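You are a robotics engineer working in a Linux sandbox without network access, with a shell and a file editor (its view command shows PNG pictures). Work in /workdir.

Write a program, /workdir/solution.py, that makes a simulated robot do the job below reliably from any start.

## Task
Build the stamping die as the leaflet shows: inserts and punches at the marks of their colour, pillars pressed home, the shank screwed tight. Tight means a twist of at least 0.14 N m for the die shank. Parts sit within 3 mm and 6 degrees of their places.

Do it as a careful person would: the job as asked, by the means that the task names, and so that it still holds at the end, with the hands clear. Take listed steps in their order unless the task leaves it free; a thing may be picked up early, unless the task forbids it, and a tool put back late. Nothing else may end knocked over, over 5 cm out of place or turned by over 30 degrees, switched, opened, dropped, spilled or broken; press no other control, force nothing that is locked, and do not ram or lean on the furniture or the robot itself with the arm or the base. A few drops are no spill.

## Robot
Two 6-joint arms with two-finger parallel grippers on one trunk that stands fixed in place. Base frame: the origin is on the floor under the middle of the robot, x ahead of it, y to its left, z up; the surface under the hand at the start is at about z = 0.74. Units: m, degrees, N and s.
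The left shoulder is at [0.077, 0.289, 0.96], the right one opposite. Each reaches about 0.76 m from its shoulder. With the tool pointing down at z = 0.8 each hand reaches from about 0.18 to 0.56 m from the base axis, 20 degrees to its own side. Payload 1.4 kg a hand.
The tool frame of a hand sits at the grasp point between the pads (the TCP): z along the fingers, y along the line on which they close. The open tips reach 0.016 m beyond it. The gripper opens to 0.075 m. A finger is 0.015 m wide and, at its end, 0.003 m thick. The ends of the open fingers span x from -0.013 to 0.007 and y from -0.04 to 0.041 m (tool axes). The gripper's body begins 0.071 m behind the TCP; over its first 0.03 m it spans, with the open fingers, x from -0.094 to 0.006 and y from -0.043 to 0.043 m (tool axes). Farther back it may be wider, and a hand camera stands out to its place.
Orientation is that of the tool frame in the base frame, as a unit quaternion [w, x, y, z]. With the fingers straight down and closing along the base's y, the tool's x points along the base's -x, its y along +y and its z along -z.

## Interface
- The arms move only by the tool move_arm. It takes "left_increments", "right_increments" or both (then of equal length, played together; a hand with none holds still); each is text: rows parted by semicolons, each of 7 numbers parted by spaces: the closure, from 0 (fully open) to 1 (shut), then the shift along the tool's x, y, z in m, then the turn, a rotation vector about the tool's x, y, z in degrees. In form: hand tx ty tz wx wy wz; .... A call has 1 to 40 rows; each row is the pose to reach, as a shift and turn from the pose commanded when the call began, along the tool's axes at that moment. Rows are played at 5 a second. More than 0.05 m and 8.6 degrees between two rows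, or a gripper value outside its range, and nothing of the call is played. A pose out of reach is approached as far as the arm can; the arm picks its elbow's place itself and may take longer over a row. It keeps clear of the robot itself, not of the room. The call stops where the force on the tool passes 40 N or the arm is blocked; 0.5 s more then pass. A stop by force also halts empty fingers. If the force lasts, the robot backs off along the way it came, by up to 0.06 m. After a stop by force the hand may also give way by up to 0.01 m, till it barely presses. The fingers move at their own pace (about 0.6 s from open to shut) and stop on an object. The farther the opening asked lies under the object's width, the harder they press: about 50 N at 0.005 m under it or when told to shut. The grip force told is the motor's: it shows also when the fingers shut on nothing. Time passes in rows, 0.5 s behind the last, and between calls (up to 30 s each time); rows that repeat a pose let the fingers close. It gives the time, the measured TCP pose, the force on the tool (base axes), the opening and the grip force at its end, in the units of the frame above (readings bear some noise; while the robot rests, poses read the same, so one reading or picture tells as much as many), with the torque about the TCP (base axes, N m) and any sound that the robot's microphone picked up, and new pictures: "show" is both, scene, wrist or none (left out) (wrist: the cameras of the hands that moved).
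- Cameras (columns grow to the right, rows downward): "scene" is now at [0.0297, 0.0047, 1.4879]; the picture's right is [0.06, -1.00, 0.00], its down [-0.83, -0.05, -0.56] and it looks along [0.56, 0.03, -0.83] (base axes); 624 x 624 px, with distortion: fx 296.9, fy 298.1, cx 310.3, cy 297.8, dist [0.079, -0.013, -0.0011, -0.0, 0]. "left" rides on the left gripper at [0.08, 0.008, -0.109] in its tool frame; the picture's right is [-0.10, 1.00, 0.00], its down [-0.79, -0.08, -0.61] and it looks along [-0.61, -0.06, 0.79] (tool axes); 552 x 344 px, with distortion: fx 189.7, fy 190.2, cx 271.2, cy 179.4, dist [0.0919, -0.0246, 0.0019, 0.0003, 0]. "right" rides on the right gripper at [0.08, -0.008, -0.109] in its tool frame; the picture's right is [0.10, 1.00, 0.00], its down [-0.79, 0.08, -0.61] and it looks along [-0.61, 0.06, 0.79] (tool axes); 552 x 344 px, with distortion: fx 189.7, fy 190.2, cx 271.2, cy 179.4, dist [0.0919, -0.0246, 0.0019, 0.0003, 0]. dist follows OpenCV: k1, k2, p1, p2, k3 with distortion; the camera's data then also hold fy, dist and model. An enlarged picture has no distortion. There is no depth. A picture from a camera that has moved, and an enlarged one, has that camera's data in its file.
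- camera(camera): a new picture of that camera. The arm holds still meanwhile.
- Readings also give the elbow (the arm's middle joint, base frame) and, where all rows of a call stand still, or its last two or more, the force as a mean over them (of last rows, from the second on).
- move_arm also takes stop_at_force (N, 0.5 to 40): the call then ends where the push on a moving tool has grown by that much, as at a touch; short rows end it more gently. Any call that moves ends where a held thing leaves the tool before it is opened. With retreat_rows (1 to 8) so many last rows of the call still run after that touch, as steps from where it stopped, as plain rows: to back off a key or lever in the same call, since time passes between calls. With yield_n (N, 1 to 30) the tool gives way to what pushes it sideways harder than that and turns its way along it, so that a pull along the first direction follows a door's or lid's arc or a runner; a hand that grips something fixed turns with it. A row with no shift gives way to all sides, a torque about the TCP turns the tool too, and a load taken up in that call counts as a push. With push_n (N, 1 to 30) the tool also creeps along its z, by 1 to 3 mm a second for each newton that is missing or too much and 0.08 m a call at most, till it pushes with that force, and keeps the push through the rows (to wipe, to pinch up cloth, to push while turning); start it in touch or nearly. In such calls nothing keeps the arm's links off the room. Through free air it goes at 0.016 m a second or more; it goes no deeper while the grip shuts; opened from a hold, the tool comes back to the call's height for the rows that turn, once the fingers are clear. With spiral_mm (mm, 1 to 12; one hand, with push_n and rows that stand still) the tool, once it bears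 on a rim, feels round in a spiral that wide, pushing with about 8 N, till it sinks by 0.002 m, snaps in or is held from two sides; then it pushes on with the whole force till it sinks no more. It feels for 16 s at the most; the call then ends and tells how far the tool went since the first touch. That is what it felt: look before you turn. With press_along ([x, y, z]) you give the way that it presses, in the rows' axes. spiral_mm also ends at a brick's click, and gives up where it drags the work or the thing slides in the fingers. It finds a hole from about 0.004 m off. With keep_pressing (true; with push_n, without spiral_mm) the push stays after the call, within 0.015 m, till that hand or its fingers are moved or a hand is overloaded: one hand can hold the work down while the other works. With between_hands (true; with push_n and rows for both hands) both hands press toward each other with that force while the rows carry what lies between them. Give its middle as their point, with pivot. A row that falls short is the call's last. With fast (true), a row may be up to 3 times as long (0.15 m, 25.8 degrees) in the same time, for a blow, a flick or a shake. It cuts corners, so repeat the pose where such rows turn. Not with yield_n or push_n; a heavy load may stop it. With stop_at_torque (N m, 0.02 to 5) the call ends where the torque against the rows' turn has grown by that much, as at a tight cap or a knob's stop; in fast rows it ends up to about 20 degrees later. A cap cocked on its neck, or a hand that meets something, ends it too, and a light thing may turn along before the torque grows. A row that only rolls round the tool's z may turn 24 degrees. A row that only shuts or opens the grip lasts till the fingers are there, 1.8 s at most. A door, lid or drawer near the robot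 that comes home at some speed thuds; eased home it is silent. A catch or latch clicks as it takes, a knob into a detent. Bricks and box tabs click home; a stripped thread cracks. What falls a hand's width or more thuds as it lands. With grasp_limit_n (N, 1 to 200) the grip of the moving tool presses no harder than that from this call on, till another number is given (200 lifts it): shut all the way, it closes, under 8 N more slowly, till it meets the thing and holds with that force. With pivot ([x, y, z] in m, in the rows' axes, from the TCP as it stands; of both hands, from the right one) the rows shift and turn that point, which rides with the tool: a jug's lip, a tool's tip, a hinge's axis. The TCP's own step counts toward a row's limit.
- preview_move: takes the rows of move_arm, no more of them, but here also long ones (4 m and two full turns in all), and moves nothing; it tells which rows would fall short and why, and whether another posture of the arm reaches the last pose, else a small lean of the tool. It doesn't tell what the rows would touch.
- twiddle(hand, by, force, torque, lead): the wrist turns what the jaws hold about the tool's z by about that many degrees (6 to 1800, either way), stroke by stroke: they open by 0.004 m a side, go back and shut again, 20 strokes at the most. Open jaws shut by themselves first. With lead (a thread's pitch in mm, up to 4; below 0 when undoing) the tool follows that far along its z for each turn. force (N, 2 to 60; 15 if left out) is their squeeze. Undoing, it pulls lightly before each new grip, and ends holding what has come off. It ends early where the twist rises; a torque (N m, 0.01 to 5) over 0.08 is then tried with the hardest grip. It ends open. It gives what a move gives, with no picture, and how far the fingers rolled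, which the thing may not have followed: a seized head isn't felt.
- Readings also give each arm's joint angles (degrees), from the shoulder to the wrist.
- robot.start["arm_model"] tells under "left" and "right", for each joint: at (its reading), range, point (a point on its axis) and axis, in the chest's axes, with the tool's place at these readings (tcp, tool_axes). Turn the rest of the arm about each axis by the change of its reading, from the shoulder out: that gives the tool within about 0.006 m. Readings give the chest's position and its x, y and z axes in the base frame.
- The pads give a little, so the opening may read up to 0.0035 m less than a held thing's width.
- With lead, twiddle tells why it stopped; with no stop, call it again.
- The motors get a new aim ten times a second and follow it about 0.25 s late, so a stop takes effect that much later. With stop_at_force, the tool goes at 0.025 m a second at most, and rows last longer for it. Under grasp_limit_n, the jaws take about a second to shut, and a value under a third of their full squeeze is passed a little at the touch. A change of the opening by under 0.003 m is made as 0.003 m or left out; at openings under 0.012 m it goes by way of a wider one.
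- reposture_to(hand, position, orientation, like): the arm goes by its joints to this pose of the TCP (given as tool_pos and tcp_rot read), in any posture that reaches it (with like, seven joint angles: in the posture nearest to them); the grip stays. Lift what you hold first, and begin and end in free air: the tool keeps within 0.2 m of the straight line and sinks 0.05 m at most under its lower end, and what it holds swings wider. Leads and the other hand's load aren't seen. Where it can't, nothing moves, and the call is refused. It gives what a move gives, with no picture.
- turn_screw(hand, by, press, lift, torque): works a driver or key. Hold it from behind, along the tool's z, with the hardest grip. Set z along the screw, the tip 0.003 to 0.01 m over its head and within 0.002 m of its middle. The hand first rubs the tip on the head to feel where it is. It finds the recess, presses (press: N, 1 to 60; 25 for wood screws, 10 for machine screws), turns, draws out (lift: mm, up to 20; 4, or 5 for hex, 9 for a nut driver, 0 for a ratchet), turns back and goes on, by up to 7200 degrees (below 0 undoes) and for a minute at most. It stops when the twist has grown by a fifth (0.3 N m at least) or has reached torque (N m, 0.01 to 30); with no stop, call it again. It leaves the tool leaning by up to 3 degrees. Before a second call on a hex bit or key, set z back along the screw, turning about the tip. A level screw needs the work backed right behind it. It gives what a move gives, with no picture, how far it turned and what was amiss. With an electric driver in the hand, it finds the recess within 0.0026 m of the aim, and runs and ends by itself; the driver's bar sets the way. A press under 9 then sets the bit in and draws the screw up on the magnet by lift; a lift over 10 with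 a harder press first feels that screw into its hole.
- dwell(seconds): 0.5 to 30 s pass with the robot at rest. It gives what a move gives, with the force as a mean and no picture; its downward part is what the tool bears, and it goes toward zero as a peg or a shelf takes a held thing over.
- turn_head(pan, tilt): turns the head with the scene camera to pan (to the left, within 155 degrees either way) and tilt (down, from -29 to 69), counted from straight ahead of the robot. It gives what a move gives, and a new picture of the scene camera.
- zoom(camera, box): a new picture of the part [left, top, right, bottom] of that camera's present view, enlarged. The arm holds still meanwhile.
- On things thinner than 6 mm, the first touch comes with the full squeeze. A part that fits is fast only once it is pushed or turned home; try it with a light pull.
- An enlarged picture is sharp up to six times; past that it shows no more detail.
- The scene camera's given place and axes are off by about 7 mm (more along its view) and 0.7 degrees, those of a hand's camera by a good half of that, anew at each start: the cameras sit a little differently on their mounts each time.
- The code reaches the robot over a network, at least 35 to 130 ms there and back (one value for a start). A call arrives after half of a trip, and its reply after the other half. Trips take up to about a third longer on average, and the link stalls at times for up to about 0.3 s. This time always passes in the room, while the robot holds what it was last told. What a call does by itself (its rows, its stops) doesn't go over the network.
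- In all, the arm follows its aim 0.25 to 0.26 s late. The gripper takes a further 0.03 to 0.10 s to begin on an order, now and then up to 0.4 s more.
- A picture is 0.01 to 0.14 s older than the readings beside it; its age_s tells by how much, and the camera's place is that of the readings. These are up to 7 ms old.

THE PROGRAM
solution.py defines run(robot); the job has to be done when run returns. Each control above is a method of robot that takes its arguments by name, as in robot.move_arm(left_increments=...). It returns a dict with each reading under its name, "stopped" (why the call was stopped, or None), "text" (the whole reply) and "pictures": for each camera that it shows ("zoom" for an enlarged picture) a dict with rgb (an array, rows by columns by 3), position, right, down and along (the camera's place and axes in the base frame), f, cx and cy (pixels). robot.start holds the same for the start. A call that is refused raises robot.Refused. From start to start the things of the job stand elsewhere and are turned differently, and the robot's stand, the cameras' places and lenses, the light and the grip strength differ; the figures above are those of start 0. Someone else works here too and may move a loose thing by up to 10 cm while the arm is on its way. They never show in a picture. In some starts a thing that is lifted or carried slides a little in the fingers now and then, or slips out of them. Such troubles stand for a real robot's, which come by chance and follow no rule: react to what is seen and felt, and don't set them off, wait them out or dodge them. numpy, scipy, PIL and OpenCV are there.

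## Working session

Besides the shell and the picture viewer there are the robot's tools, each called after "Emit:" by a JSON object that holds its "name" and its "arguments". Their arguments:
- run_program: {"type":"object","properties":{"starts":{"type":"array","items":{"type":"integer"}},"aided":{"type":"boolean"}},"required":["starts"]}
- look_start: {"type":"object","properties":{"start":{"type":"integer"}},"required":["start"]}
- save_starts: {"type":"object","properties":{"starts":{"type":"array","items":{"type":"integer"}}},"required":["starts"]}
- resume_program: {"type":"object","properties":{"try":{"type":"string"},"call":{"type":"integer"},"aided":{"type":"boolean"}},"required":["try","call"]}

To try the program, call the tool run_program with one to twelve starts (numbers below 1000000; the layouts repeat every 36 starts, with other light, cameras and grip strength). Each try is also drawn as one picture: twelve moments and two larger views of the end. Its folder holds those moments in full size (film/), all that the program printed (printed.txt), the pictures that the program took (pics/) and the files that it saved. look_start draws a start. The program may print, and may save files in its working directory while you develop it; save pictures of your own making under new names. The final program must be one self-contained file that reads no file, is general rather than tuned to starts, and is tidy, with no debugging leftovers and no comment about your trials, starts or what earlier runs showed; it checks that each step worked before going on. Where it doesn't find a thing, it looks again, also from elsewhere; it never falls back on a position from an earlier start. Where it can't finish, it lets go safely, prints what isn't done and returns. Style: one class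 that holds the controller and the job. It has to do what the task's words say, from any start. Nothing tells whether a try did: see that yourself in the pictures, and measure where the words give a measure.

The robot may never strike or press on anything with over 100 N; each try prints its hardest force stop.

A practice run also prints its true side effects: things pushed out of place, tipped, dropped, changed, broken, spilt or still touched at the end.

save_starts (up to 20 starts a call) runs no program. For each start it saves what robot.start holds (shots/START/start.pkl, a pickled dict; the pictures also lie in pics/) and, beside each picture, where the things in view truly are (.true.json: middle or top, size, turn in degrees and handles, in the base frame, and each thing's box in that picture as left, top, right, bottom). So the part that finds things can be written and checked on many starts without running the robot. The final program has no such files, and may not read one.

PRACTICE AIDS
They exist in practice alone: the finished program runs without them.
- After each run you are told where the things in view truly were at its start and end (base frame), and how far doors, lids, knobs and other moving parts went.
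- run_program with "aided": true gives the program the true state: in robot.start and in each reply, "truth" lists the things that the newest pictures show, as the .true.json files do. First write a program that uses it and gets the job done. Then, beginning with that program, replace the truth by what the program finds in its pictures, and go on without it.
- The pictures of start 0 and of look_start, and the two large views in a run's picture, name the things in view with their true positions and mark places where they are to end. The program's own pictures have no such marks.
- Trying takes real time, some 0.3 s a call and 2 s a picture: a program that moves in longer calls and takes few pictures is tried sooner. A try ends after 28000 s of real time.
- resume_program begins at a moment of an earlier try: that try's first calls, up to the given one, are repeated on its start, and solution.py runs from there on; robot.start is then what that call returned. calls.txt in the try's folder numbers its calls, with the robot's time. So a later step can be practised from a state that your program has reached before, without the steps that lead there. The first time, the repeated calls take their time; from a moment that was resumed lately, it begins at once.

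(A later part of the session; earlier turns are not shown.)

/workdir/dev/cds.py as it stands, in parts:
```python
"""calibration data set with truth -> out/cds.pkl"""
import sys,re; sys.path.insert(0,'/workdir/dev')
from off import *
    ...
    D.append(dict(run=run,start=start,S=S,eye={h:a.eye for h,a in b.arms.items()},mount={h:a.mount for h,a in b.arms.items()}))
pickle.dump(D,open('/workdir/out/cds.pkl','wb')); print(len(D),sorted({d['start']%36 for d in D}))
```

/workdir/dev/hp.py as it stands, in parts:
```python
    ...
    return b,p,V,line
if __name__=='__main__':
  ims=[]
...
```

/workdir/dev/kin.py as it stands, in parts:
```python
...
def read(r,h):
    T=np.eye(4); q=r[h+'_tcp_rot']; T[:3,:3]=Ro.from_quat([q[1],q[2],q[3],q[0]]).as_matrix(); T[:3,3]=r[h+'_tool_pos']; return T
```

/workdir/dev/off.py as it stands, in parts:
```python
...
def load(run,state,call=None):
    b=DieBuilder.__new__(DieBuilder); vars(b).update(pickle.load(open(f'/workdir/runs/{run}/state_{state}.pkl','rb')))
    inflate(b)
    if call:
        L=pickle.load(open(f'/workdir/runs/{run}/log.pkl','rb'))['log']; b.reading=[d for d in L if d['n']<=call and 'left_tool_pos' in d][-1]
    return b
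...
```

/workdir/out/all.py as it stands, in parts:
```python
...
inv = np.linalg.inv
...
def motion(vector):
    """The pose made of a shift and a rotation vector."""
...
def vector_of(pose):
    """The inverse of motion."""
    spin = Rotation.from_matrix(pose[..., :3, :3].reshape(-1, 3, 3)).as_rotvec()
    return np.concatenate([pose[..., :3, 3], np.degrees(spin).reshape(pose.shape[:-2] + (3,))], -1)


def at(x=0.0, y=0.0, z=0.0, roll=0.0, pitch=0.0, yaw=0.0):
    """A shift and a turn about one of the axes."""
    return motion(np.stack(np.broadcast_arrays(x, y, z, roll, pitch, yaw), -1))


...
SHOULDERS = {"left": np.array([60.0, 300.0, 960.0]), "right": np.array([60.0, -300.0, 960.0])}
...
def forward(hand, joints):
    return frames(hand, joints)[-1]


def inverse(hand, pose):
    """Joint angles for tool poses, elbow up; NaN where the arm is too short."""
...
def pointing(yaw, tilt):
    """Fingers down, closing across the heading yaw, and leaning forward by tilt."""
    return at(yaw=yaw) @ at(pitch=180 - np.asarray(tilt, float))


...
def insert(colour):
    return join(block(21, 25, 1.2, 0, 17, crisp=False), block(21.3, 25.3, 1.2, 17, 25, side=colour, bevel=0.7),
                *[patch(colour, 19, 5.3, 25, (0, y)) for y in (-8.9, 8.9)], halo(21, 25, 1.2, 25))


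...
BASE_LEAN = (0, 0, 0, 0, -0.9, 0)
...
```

```bash
cd /workdir; cat > /tmp/t6.py <<'E'
import sys; sys.path.insert(0,'/workdir/dev')
from lib import *
D=pickle.load(open('/workdir/out/cds.pkl','rb')); A={}
for d in D:
    for s in d['S']:
        if s['camera']!='scene' and s['true'] is not None: A.setdefault((d['start']%36,s['camera']),[]).append(dict(s,eye=d['eye'][s['camera']]))
def model(h,q,v):
    base,off,tip,rot=v.reshape(4,6)
    P=at(*SHOULDERS[h])@motion(base+BASE_LEAN)@at(*-SHOULDERS[h])@forward(h,q+off)@motion(tip)
    R=forward(h,q+off+np.r_[0,0,0,rot[3:]])[:,:3,:3]@np.swapaxes(forward(h,q+off)[:,:3,:3],1,2)   # wrist joints: orientation only
    P[:,:3,:3]=motion(np.r_[0,0,0,rot[:3]])[:3,:3]@R@P[:,:3,:3]                                     # base-frame rotation about the TCP
    return P
e=1e-3; B=[3,3,2,.3,.6,.1]; TI=[1.5,1.5,1.5,.4,.4,.4]
M={'A':B+[2]*6+TI+[e]*6,'wristori':B+[1]*6+TI+[e]*3+[3,2,2],'baserot':B+[1]*6+TI+[3,3,2]+[e]*3,'tiprot':B+[1]*6+[1.5,1.5,1.5,3,3,2]+[e]*6,'tipbig':B+[2]*6+[8,8,8,.4,.4,.4]+[e]*6,'basebig':[10,10,10,1,1,1]+[2]*6+TI+[e]*6}
def fit(key,sp):
    S=A[key]; h=key[1]; q=np.array([s['source'] for s in S]); X=np.array([s['eye']@s['seen'] for s in S]); T=np.array([s['true'] for s in S]); W=np.array([s['weight'] for s in S]); sp=np.array(sp,float)
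    def f(u): return np.r_[u,np.einsum('nij,nj->ni',W,vector_of(inv(model(h,q,u*sp)@X)@T)).ravel()]
    r=least_squares(f,np.zeros(24),loss='soft_l1',f_scale=2,ftol=1e-4); return r.cost+.5*np.linalg.slogdet(r.jac.T@r.jac)[1],r.x*sp,np.sqrt(np.mean(r.fun[24:]**2))
if __name__=='__main__':
  for m,sp in M.items():
    R={k:fit(k,sp) for k in A}; V=np.array([r[1] for r in R.values()])
    print(m,round(sum(r[0] for r in R.values())),'rms',np.median([r[2] for r in R.values()]).round(2),'\n  sd',V.std(0).round(1),'\n  mean',V.mean(0).round(1),flush=True)
E
python3 /tmp/t6.py | sed 's/  */ /g'
```

```text
A 3450 rms 0.79 
 sd [8.6 2.8 2.4 0.2 0.5 0. 0.5 0.7 0.7 2.1 1.5 2. 0.9 0.8 1.2 0.2 0.1 0.1 0. 0. 0. 0. 0. 0. ] 
 mean [ 3.4 -0.8 -1.2 -0. -0.2 -0. -0.1 1.1 0.2 0.5 -0.4 0.4 0.2 -0. -0.6 0.1 -0. 0. -0. -0. -0. -0. 0. 0. ]
wristori 3473 rms 0.77 
 sd [8.5 2.6 2.4 0.2 0.4 0. 0.4 0.5 0.7 1.9 1.3 0.7 1.1 1.3 1.3 0.2 0.1 0. 0. 0. 0. 0.6 0.7 1.4] 
 mean [ 4. -0.7 -1.1 -0.1 -0.1 -0. -0.1 1. 0.1 0.8 -0.5 0.1 -0.1 0.1 -0.7 0. 0. 0. -0. -0. -0. -0.4 0.2 0.3]
baserot 3543 rms 0.75 
 sd [8. 2.7 2. 0.2 0.4 0. 0.5 0.5 0.7 1.9 1.4 1.4 1.1 1. 1.2 0.2 0.1 0.1 0.4 0.5 0.9 0. 0. 0. ] 
 mean [ 3.9 -0.6 -0.8 -0.1 0.1 -0. -0.1 0.9 0.1 0.7 -0.4 0.3 0. 0. -0.7 0. 0. 0. 0.1 -0.4 -0.1 -0. 0. 0. ]
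tiprot 3596 rms 0.8 
 sd [8.5 2.8 2.3 0.2 0.4 0. 0.5 0.6 0.6 1.9 1.5 0.7 1. 1.3 1.3 0.3 0.2 1.4 0. 0. 0. 0. 0. 0. ] 
 mean [ 3.6 -0.7 -1.3 -0. -0.2 -0. -0.1 1. 0.2 0.5 -0.4 0.1 0.2 0.2 -0.6 0.1 -0. 0.3 -0. -0. -0. -0. 0. 0. ]
tipbig 3608 rms 0.76 
 sd [8. 3. 2.3 0.2 0.4 0. 0.5 0.6 0.6 2.1 1.5 2. 1.5 1.8 2.9 0.2 0.1 0.1 0. 0. 0. 0. 0. 0. ] 
 mean [ 3.5 -1. -1.3 -0. -0.2 -0. -0.1 1.1 0.2 0.4 -0.4 0.4 -0.1 0.2 -1.2 0.1 -0. 0. -0. -0. -0. -0. 0. 0. ]
basebig 3491 rms 0.76 
 sd [9.1 3.2 4.3 0.4 0.5 0.1 0.4 0.7 0.9 2.1 1.6 2. 0.9 0.7 1.3 0.2 0.1 0.1 0. 0. 0. 0. 0. 0. ] 
 mean [ 3.8 -0.8 -2. -0.1 -0.2 -0. -0.1 1. 0.2 0.6 -0.5 0.4 0.2 -0. -0.8 0.1 -0. 0. -0. -0. 0. -0. 0. 0. ]
```

```bash
cd /workdir; cat > /tmp/t7.py <<'E'
exec(open('/tmp/t6.py').read().split("if __name__")[0])
sp=[15,15,10,.3,.5,.1]+[.7,1,1,2.5,2,2]+TI+[e]*6
R={k:fit(k,sp) for k in A}; pickle.dump(R,open('/workdir/out/cfit.pkl','wb'))
print(round(sum(r[0] for r in R.values())))
for h in('left','right'):
    K=[k for k in R if k[1]==h and len(A[k])>=5]; V=np.array([R[k][1] for k in K]); print(h,len(K),'mean',V.mean(0)[:18].round(1),'sd',V.std(0)[:18].round(1))
    X=np.c_[V[:,6:12],np.ones(len(V))]
    for i in range(3):
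        c=np.linalg.lstsq(X,V[:,i],rcond=None)[0]; print('  base',i,c.round(1),'res',(V[:,i]-X@c).std().round(1))
    s=np.sign(SHOULDERS[h][1])
    for x,y,z in((300,300,760),(400,300,760),(500,300,760),(400,100,760),(300,50,800),(400,500,760),(300,300,960)):
        q=inverse(h,at(x,s*y,z)@pointing(np.degrees(np.arctan2(s*(y-300),x-60)),0)); E=np.array([model(h,q[None],v)[0,:3,3]-forward(h,q)[:3,3] for v in V]); print('  at',x,y,z,'mean',E.mean(0).round(1),'sd',E.std(0).round(1))
for k in sorted(R)[-18:]: print(k,len(A[k]),R[k][1][:12].round(1),R[k][2].round(2))
E
python3 /tmp/t7.py | sed 's/  */ /g'
```

```text
3397
left 21 mean [ 5.4 -0.5 -2.3 -0.2 -0.1 -0. -0.3 0.6 0.3 1. -1.1 0.2 0.6 -0.3 -0.2 0. -0. 0. ] sd [8.1 3.1 4.2 0.2 0.4 0. 0.4 0.4 0.7 2.2 1.5 1.9 0.6 0.6 1.2 0.2 0.1 0.1]
 base 0 [-2.2 0.6 6. 3.8 0.6 0.3 -0.4] res 0.6
 base 1 [-6.1 0. -0.2 -0.2 2.4 -0.6 0.4] res 0.7
 base 2 [-1.1 -0.4 3.3 -1. -0. 0.3 -2.5] res 1.7
 at 300 300 760 mean [0. 0.4 0.2] sd [1.6 1.4 1.4]
 at 400 300 760 mean [ 0.2 -0.1 0.7] sd [1.4 1.1 1.1]
 at 500 300 760 mean [ 0.5 -0.7 1.2] sd [1.3 1.1 1.1]
 at 400 100 760 mean [1.9 3.8 0.7] sd [2. 5. 1.3]
 at 300 50 800 mean [ 3.3 5.5 -0.3] sd [3.5 6.8 1.5]
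 at 400 500 760 mean [ 1.2 -4.9 -0.6] sd [2.6 4.5 1. ]
 at 300 300 960 mean [-0.5 1. -0.2] sd [1.5 1.5 0.6]
right 25 mean [ 2.3 -1.7 -3.1 0. -0.3 0. 0.2 1.1 0. 0.5 0. 0.6 -0.2 0.2 -1.5 0.1 -0.1 0. ] sd [9.7 2.4 4. 0.2 0.3 0. 0.4 0.5 0.8 2.2 1.3 2. 1. 0.8 1.1 0.2 0.1 0.1]
 base 0 [ 1.6 1.1 5.3 4. -0.3 0.2 -1.5] res 1.3
 base 1 [-5.1 -0.7 0.1 -0.2 2.5 -0.7 0.7] res 0.8
 base 2 [-4.2 2.4 4.5 -0.7 1.5 0.2 -4.8] res 1.8
 at 300 300 760 mean [ 0.7 0. -0.1] sd [1.8 1. 1.5]
 at 400 300 760 mean [0.7 0.4 0.1] sd [1.3 0.9 1.1]
 at 500 300 760 mean [0.8 0.8 0.3] sd [1. 1.2 1.1]
 at 400 100 760 mean [ 0.4 -2.7 -0.8] sd [1.7 5.4 1.1]
 at 300 50 800 mean [ 0.8 -3.9 -2. ] sd [3.4 7.5 1.3]
 at 400 500 760 mean [ 2.7 3.3 -1. ] sd [2.1 5.3 1.4]
 at 300 300 960 mean [ 0.3 -0.1 -0.2] sd [1.1 1.2 1.1]
(17, 'left') 16 [14.1 -0.4 -3.8 -0.3 -0.5 -0. -1. 1.2 -0.2 3.6 -2.2 0.3] 0.67
(17, 'right') 20 [11.5 -4.8 -8.8 -0.1 -0.5 -0. -0.5 0.7 0.4 3. -2.4 1.2] 1.0
(18, 'left') 3 [ 8.2 1.2 0.1 -0.1 0.1 -0. -0.2 0.5 0.7 1. -0.8 -0.7] 0.37
(18, 'right') 5 [ 5.2 -1.8 0.8 -0.2 -0.1 -0. -0.2 0.4 1.4 0.5 -0.9 -1.2] 0.57
(19, 'left') 11 [ 17.8 -2.1 -18.6 0.4 -0.5 0. 0.4 0.8 -2.2 8.1 0.8 1.5] 1.72
(19, 'right') 14 [-25. -2.3 -11.3 -0.1 -1. -0. -0.1 2.1 -2.4 -2.8 0.1 1.9] 25.58
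(20, 'left') 4 [ 1.7 3.5 1.3 -0.2 0.1 0. 0.2 0.4 0.9 -0.9 1.6 -0.8] 0.61
(20, 'right') 5 [ 5.8 1. -4.4 -0.1 -0.2 0. 0.5 0.4 -0. 1.7 2.2 1.7] 0.6
(21, 'left') 8 [-5.1 0. -0.4 -0.1 0.2 -0. -0.7 0.2 0.3 -1.6 -1.7 -1.6] 0.78
(21, 'right') 9 [-3.2 -2.3 -0.6 0. -0.9 0. 0.3 1.3 0.9 -2.4 -0.4 0.2] 0.81
(22, 'left') 6 [-2.3 0.4 -0.1 -0.2 0.3 -0. -0.2 0.6 0. -0.4 -0.9 0.4] 0.82
(22, 'right') 10 [ 0.7 -7.3 3.4 0. -0.4 -0. -0.2 1.4 1.2 -1.4 -2.2 2.2] 0.75
(23, 'left') 6 [19. -2.9 -0.6 -0.1 0. -0. -0.4 0.4 1.2 3.3 -2.1 -0.1] 0.62
(23, 'right') 9 [20.3 -4.9 -5.6 0.1 -0.7 0. 0.4 1.2 0.4 4.5 -0.4 -0.3] 1.0
(24, 'left') 12 [17.8 -4.3 -2.7 -0. 0. 0. 0.2 0.5 0.9 3. 0.3 4.3] 1.03
(24, 'right') 14 [ 0.4 0.4 -4.2 -0.1 -0.3 0. 0.3 1.2 -0.7 1. 1. 0.1] 0.72
(25, 'left') 4 [-7.5 6.3 -0.5 0. -0. 0. 0.3 0.6 -0. -1.8 2.3 -1.1] 0.54
(25, 'right') 5 [ 4.5 -4. -2.2 -0.2 -0.2 -0. -0.4 1.3 -0.3 1.4 -1.8 2.3] 0.46
```

```bash
cd /workdir; ls; wc -l src/*; cat dev/cfg.py; cat dev/ed.py
```

```text
dev
lay.py
out
pics
runs
shots
solution.py
src
start0
   130 src/a_geometry.py
   264 src/b_shapes.py
   282 src/c_vision.py
   401 src/d_robot.py
   441 src/e_look.py
   410 src/f_handle.py
   276 src/g_job.py
    65 src/h_run.py
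  2269 total
def main(b):
    b.build()
def sub(f,a,b):
    f='/workdir/src/'+[n for n in __import__('os').listdir('/workdir/src') if n.startswith(f+'_')][0]
    s=open(f).read(); assert s.count(a)==1,(f,s.count(a),a); open(f,'w').write(s.replace(a,b))
def cut(f,a,z,b):
    f='/workdir/src/'+[n for n in __import__('os').listdir('/workdir/src') if n.startswith(f+'_')][0]
    s=open(f).read(); i=s.index(a); j=s.index(z,i) if z else len(s); open(f,'w').write(s[:i]+b+s[j:])
```

```bash
cd /workdir; cat src/d_robot.py
```

```text
# ---------------------------------------------------------------- the robot and the job

STIFFNESS = np.array([80.0, 80.0, 80.0, 10.0, 10.0, 10.0])  # N m for each radian
FRICTION = np.array([0.2, 0.38, 0.22, 0.2, 0.2, 0.15])  # degrees that a joint stays behind its aim
OPEN = 75.0
SLACK = 4.0  # how much wider than a part the fingers open to let go
APPROACH = 50.0  # how far above a part the hand stops to look
HOVER = 16.0  # how far over a rim a held part stops for a look, at least
DRAW = 50.0  # how far a part is drawn up out of the rack
ANY_TILT = range(-35, 56, 5)
RIGHTING = ((50, 0), (-40, 180))  # tilts and skews of grips that leave room for a quarter turn
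HOPS = ((0, 0), (1.7, 0), (-1.7, 0), (0, 1.3), (0, -1.3), (3.4, 0), (-3.4, 0),
        (2, 1.5), (2, -1.5), (-2, 1.5), (-2, -1.5))  # where a part that lands on a rim feels for its hole
PRESS = (18, 23, 28, 33)  # the pushes tried on a pillar
RESTING = (3, 3, 3, 0.4, 0.4, 4)  # how far a thing on the table may be from a rough match
DIE_SPREAD = (2.5, 2.5, 2.5, 0.6, 0.6, 0.5)
SCENE_SPREAD = (3, 3, 5, 0.7, 0.7, 3)
ARM_SPREAD = (3, 3, 2, 0.3, 0.6, 0.1, *[2.0] * 6, 1.5, 1.5, 1.5, 0.4, 0.4, 0.4)  # errors of base, joints and tool
BASE_LEAN = (0, 0, 0, 0, -0.9, 0)
BENCH = (124, -620), (820, 850)  # the corners of the area that is searched
GRID = 5.0  # the cell of a map of the bench
TRIES = 12  # how often a step is begun before the job is given up
STRIDE = 10.0  # the step in which shoves are planned
TRAIL = 105.0  # how far behind the hole a towed plate has its pivot
INSERTS = [colour + " insert" for colour in MARKS]
PUNCHES = [colour + " punch" for colour in MARKS]
RACKED = {"pillar": 5, **dict.fromkeys(PUNCHES, 5), "shank": 23}  # heights of their lower ends
PLATES = ("stripper", "top plate", "holder")
LOOSE = (*PLATES, "guide", "guide", "spring", "spring", "bush", "bush", *INSERTS)
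ORDER = (*INSERTS, "guide", "guide", "pillar", "pillar", "stripper", "spring", "spring", "bush", "bush", "holder",
         *PUNCHES, "top plate", "shank")


def handling(width, height, depth, seat=0, rims=(), symmetry=180, weight=0.0, push=4.0, proud=3.5,
             tilts=range(-10, 26, 5), skews=(0,), leans=(0,), short=0):
    """How a kind of part is gripped and fitted.

    The fingers close on its width and reach down from its top by depth. It rests at the height seat
    above the bench, or by up to proud above that, and on its way down it has to pass rims at the given heights.
    It is let go so far short of its seat. Set down with one of the leans, it still comes to stand.
    """
    return Record(width=width, height=height, depth=depth, seat=seat, rims=rims, weight=weight, push=push,
                  proud=proud, tilts=tilts, skews=(0, 180) if symmetry == 360 else skews, leans=leans, short=short,
                  rise=max(rims, default=seat) - seat + max(HOVER, 0.75 * depth), turns=np.arange(0, 360, symmetry))


def fallen_handling(name):
    way = FALLS[name]
    middle = carry(SHAPES[name].rest, [way.hold])[0, 2]
    reach = min(7, middle - 1.5)
    return handling(way.width, middle + reach, 2 * reach, symmetry=way.symmetry, weight=HANDLING[way.kind].weight,
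                    short=10 * ("punch" in name))


HANDLING = {
    "shoe": handling(32, 24, 10, symmetry=360),
    "guide": handling(10, 28, 7, 8, (24,), weight=1.6),
    "pillar": handling(14, 116, 34, 8, (24,), 15, 1.4, 9),
    "stripper": handling(56, 10, 8.5, 36, (124,), weight=5.8),
    "spring": handling(26, 32, 15, 46, (124,), 15, 0.4, 2),
    "bush": handling(21, 22, 12, 78, (124,), 15, 0.4, 2, leans=(0, -12, 12)),
    "holder": handling(56, 10, 8.5, 82, (124, 100), weight=5.8),
    "top plate": handling(56, 14, 11, 104, (124,), weight=2.8),
    "shank": handling(27.5, 48, 33, 107, (118,), 15, 1.3, proud=8, tilts=[0]),
    **dict.fromkeys(INSERTS, handling(25, 25, 8, 8, (24,), weight=0.5, skews=(0, 90))),
    **dict.fromkeys(PUNCHES, handling(19, 67, 10, 37, (92, 46), weight=0.7)),
}
HANDLING |= {name: fallen_handling(name) for name in FALLS}


def read_pose(position, matrix):
    left, _, right = np.linalg.svd(matrix)
    pose = at(*1000 * np.asarray(position))
    pose[:3, :3] = left @ right
    return pose


def camera_pose(picture):
    return read_pose(picture["position"], np.transpose([picture["right"], picture["down"], picture["along"]]))


def make_view(rgb, pose, focal, centre, **more):
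    smooth = cv2.GaussianBlur(rgb.astype(np.float32), (0, 0), 0.7)
    return Record(rgb=rgb, smooth=smooth, colours=colour_maps(smooth), edges=edge_maps(smooth),
                  pose=pose, focal=focal, centre=np.asarray(centre), **more)


def read_bench(layer, points):
    """The values of a map of the bench at these points."""
    return read_maps(layer[None], 0, ((points[..., :2] - BENCH[0]) / GRID)[..., ::-1])


def body(part):
    return SHAPES[part.kind], part.pose


def corners_of(bodies):
    return np.vstack([carry(pose, piece.corners) for shape, pose in bodies for piece in shape.solids])


def cloud_of(kind, pose, step):
    """Points all over a kind of part at a pose, about a step apart."""
    return carry(pose, skin(SHAPES[kind], step))


def upright(pose):
    """A frame at the same place and heading whose z is vertical."""
    return at(*pose[:3, 3], yaw=heading(pose))


def levelled(pose):
    """The pose stood flat on the table below it."""
    return at(*pose[:2, 3], TABLE, yaw=heading(pose))


def grounded(pose, view):
    """The pose slid along the line of sight until it stands flat on the table."""
    sight = pose[:3, 3] - view.pose[:3, 3]
    return at(*(pose[:3, 3] + sight * (TABLE - pose[2, 3]) / sight[2]), yaw=heading(pose))


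class Part:
    """A thing on the bench.

    Its state is fixed, loose, propped on other things, racked, stuck short of its seat, or fitted.
    Its kind is its name, or the way it lies if it has fallen over. Its pose is None while it is lost.
    Its traces are where it was lost and then where it was wrongly thought to be.
    """

    def __init__(self, name, pose=None, state="loose"):
        self.name, self.kind, self.pose, self.state = name, name, pose, state
        self.seat, self.home, self.traces, self.just_seen = None, pose, [], False

    def lose(self, last):
        self.pose, self.state = None, "loose"
        self.traces.append(last[:2, 3])

    def kinds(self):
        """The ways it can lie about."""
        stands = self.name == "pillar" or self.name not in RACKED
        return [self.name] * stands + [kind for kind, way in FALLS.items() if way.kind == self.name]

    def draw(self):
        """How far it has to go straight up to come free."""
        return {"racked": DRAW, "loose": 12}.get(self.state, max(HANDLING[self.kind].rise, 25))


class Trouble(Exception):
    """A step did not work."""


def grips(kind, tilt, skew=0):
    """The tool's poses in a part's frame, one for each turn that leaves the part the same."""
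    how, lean = HANDLING[kind], np.radians(tilt)
    pads = how.height - how.depth + how.depth / 2 * np.cos(lean) + 6.4 * abs(np.sin(lean))
    return at(z=pads) @ pointing(how.turns + skew, tilt) @ at(z=how.depth / 2 - FINGER[0, 0])


def strain(joints):
    """How awkward a posture is; infinite where the arm cannot take it."""
    margins = np.nan_to_num(np.minimum(joints - JOINT_LOW, JOINT_HIGH - joints), nan=-99)
    cost = (np.clip(1 - margins / [20, 15, 30, 15, 30, 15], 0, 1) ** 2).sum(-1) * 2 + (joints[..., 5] / 250) ** 2
    return np.where(margins.min(-1) > 2, cost, np.inf)


def give(hand, joints, force):
    """How far the joints give while the tool exerts this force."""
    torque = (jacobian(hand, joints)[..., :3] * np.asarray(force)[..., None, :]).sum(-1) / 1000
    return np.degrees(torque / STIFFNESS)


def tight(loads):
    """Whether the twists felt while screwing (N m) show a tight screw."""
    return loads[-1] >= 0.4 or min(loads[-4:]) >= 0.22


def eased(count):
    """Shares of a way, with a gentle start and end."""
    share = np.arange(1, count + 1) / count
    return share - 0.6 * np.sin(2 * np.pi * share) / (2 * np.pi)


class DieBuilder:
    """Finds the parts, learns the errors of arms and cameras, and builds the die step by step."""

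    def __init__(self, robot):
        self.robot = robot
        self.reading = robot.start
        self.lenses = robot.start["pictures"]
        self.gains = {name: white_balance(picture["rgb"]) for name, picture in self.lenses.items()}
        self.scene_error = np.eye(4)
        self.scene_pose = camera_pose(self.lenses["scene"])
        self.arms = {}
        for hand in SHOULDERS:
            mount = inv(self.read_tool(hand)) @ camera_pose(self.lenses[hand])
            self.arms[hand] = Record(mount=mount, eye=mount, base=np.eye(4), offsets=np.zeros(6), tip=np.eye(4),
                                     aim=self.joints(hand), lag=np.zeros(6), trim=np.zeros(6), force=np.zeros(3),
                                     lost=False, opening=OPEN, held=None, grip=None, span=None, snags=0)
        self.parts = [Part("leaflet", state="fixed"), Part("rack", state="fixed"), *map(Part, ("shoe", *LOOSE))]
        self.rack, self.shoe = self.parts[1:3]
        self.shoe.seat = np.eye(4)
        self.sightings = []
        self.stations = {}
        self.mat, self.clutter, self.before, self.scene = None, None, None, None
        self.heard = ""
        self.failures = 0
        self.random = np.random.default_rng(0)

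    # ---- where the hands are

    def read_tool(self, hand):
        matrix = Rotation.from_quat(np.roll(self.reading[hand + "_tcp_rot"], -1)).as_matrix()
        return read_pose(self.reading[hand + "_tool_pos"], matrix)

    def joints(self, hand):
        return inverse(hand, self.read_tool(hand))

    def tool(self, hand, joints=None):
        """The true pose of the tool at these joint readings, by default the present ones."""
        arm = self.arms[hand]
        return arm.base @ forward(hand, (self.joints(hand) if joints is None else joints) + arm.offsets) @ arm.tip

    def joints_for(self, hand, pose):
        arm = self.arms[hand]
        return inverse(hand, inv(arm.base) @ pose @ inv(arm.tip)) - arm.offsets

    def nearest_hand(self, pose):
        return min(self.arms, key=lambda hand: norm(pose[:3, 3] - SHOULDERS[hand]))

    def width(self, hand):
        return 1000 * self.reading[hand + "_opening"]

    # ---- moving

    def play(self, hand, aims, **options):
        """Sends joint aims as rows."""
        arm = self.arms[hand]
        for first in range(0, len(aims), 24):
            chunk = np.asarray(aims[first:first + 24])
            steps = vector_of(inv(forward(hand, arm.aim)) @ forward(hand, chunk)) * [1e-3, 1e-3, 1e-3, 1, 1, 1]
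            text = ";".join(" ".join(f"{value:.6f}" for value in (1 - arm.opening / OPEN, *step)) for step in steps)
            self.reading = self.robot.move_arm(**{hand + "_increments": text}, **options)
            arm.aim = chunk[-1]
            self.heard += self.reading.get("heard") or ""
            if self.reading["stopped"] or "out of reach" in self.reading["text"]:
                arm.aim, arm.force, arm.lost = self.joints(hand), np.zeros(3), True
                raise Trouble(self.reading["stopped"] or "a move fell short")

    def regain(self, hand):
        """Makes the arm's aim known again after a call that ended early or moved the arm by itself."""
        arm, pose = self.arms[hand], self.read_tool(hand)
        try:
            self.reading = self.robot.reposture_to(hand=hand, position=list(pose[:3, 3] / 1000), orientation=list(
                np.roll(Rotation.from_matrix(pose[:3, :3]).as_quat(), 1)))
        except self.robot.Refused:
            return
        arm.aim, arm.lost = inverse(hand, pose), False

    def follow(self, hand, path, force=None, free=True):
        """Takes the joints along a path, allowing for friction and for the force that the tool is to exert."""
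        arm = self.arms[hand]
        force = arm.force if force is None else np.asarray(force, float)
        place, lags = self.joints(hand), []
        for joints in path:
            moving = np.abs(joints - place) > 0.1
            arm.lag = np.where(moving, np.sign(joints - place) * FRICTION, arm.lag)
            place = np.where(moving, joints, place)
            lags.append(arm.lag + arm.trim)
        forces = np.linspace(arm.force, force, len(path) + 1)[1:]
        arm.force = force
        self.play(hand, self.limited(hand, path + give(hand, path, forces) + lags))
        if free and self.tool(hand)[2, 3] < self.tool(hand, path[-1])[2, 3] + 8:
            arm.trim = np.clip(arm.trim + 0.35 * (path[-1] - self.joints(hand)), -1.5, 1.5)

    def limited(self, hand, aims):
        """The aims, with more put in wherever a step would be too long for one row."""
        aims = np.vstack([self.arms[hand].aim, aims])
        poses = forward(hand, aims)
        steps = vector_of(inv(poses[:-1]) @ poses[1:])
        counts = np.maximum(norm(steps[:, :3], axis=1) / 45, norm(steps[:, 3:], axis=1) / 6.5).astype(int) + 1
        return np.vstack([np.linspace(a, b, count + 1)[1:] for a, b, count in zip(aims, aims[1:], counts)])

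    def line(self, hand, start, goal, pace):
        """Joints along a straight way of the tool, at so many mm a row."""
        way = vector_of(inv(start) @ goal)
        count = int(max(norm(way[:3]), 6 * norm(way[3:])) / pace) + 2
        return self.joints_for(hand, start @ motion(eased(count)[:, None] * way))

    def glide(self, hand, goal, pace=8.0, force=None, free=True):
        """Takes the tool straight to a pose; it is free if it touches nothing on the way."""
        path = self.line(hand, self.tool(hand), goal, pace)
        if slack(path).min() < -4:
            raise Trouble("a straight move leaves the arm's reach")
        self.follow(hand, path, force, free)

    def miss(self, hand, goal, point=(0, 0, 0)):
        """How far a point that rides with the tool is from where the goal would have it."""
        return (carry(self.tool(hand), [point]) - carry(goal, [point]))[0]

    def set_opening(self, hand, opening):
        arm = self.arms[hand]
        arm.opening = float(np.clip(opening, 0, OPEN))
        self.play(hand, [arm.aim])

    # ---- keeping clear

    def known(self):
        """The things whose place is known."""
        return [part for part in self.parts if part.pose is not None]

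    def obstacles(self, *leave_out):
        """The bodies of the known things, but for those in the hands."""
        leave_out += tuple(arm.held for arm in self.arms.values())
        return [body(part) for part in self.known() if part not in leave_out]

    def held_body(self, hand):
        arm = self.arms[hand]
        return SHAPES[arm.held.kind], self.tool(hand) @ arm.grip

    def hand_skin(self, hand, opening=None):
        """Points all over the hand and what it holds, or over the empty hand at some opening."""
        arm = self.arms[hand]
        if opening is None and arm.held:
            return np.vstack([self.hand_skin(hand, arm.span), cloud_of(arm.held.kind, arm.grip, 7)])
        return np.vstack([PALM_SKIN, skin(fingers(arm.opening if opening is None else opening), 5)])

    def routes(self, hand, start, goal):
        """Joint paths from start to goal, from the direct one to ones that draw up and in at both ends."""
        def drawn(joints, rise):
            pose = self.tool(hand, joints)
            inward = unit((SHOULDERS[hand] - pose[:3, 3]) * [1, 1, 0])
            shifts = at(*(np.arange(0, 200, 20)[:, None] * inward).T)[:, None]
            options = self.joints_for(hand, shifts @ [backed(pose, rise), at(z=rise) @ pose]).reshape(-1, 6)
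            return next((option for option in options if slack(option) > 3), joints - [0, rise / 8, 0, 0, 0, 0])

        low = min(self.tool(hand, joints)[2, 3] for joints in (start, goal))
        for height in (None, low + 40, low + 80, 915, 955, 1000, 1050):
            stops = [start, goal]
            if height:
                stops[1:1] = [drawn(joints, max(height - self.tool(hand, joints)[2, 3], 0)) for joints in stops]
            legs = np.abs(np.diff(stops, axis=0) * [1, 1, 0.8, 0.6, 0.6, 0.6]).max(1) + 1e-3
            lengths = np.cumsum([0, *legs])
            way = eased(int(lengths[-1] / 2.6) + 2) * lengths[-1]
            yield np.transpose([np.interp(way, lengths, column) for column in np.transpose(stops)])

    def room(self, hand, joints, points, obstacles, floor=TABLE, push=0.0):
        """The least gap that the hand's points and the forearm keep at these joints, also while pushing down."""
        arm = self.arms[hand]
        chain = arm.base @ np.array(frames(hand, np.atleast_2d(joints) + arm.offsets))
        cloud = carry(chain[-1] @ arm.tip, points)
        forearm = carry(chain[2], np.linspace([-60, 0, 60], LINKS[3], 8))
        aims = forward(hand, joints + give(hand, joints, -push * UP) if push else joints)
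        return min(clearance(cloud, obstacles), clearance(cloud[:, len(PALM_SKIN):], [CROSSBAR]),
                   clearance(forearm, obstacles, 65) - 40,
                   clearance(carry(aims, HULL), [TRUNK]) + min(self.failures, 3),
                   cloud[..., 2].min() - floor, cloud[:, :len(PALM_SKIN), 2].min() - TABLE)

    def travel(self, hand, goal):
        """Goes to a pose through free air."""
        if self.arms[hand].lost:
            self.regain(hand)
        start, end = self.joints(hand), self.joints_for(hand, goal)
        if slack(end) < -2:
            raise Trouble("a pose is out of reach")
        points, obstacles = self.hand_skin(hand), self.obstacles()
        wanted = min(18, 0.8 * self.room(hand, np.array([start, end]), points, obstacles))
        best, widest = None, -np.inf
        for path in self.routes(hand, start, end):
            room = self.room(hand, path, points, obstacles)
            if room > widest:
                best, widest = path, room
            if room >= wanted:
                break
        if widest < min(wanted, 2):
            raise Trouble("there is no free way to a pose")
        self.follow(hand, best)
        if norm(self.miss(hand, goal)) > 22:
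            raise Trouble("the hand is held up on its way")

    def withdraw(self, hand):
        """Draws the hand up until it is clear of everything, as far as the arm reaches."""
        points, obstacles = self.hand_skin(hand), self.obstacles()
        poses = backed(self.tool(hand), np.arange(20, 150, 10))
        goal = None
        for pose, joints in zip(poses, self.joints_for(hand, poses)):
            if slack(joints) < 0:
                break
            goal = pose
            if self.room(hand, joints, points, obstacles) > 14:
                break
        if goal is not None:
            self.glide(hand, goal, free=False)

    def use(self, working):
        """Takes the other hands out of the way and out of the scene camera's view."""
        for hand, shoulder in SHOULDERS.items():
            side = np.sign(shoulder[1])
            goal = self.tool(hand, inverse(hand, at(130, side * 590, 1000) @ pointing(side * 50, 5)))
            if hand != working and norm(self.miss(hand, goal)) > 50:
                self.travel(hand, goal)
```

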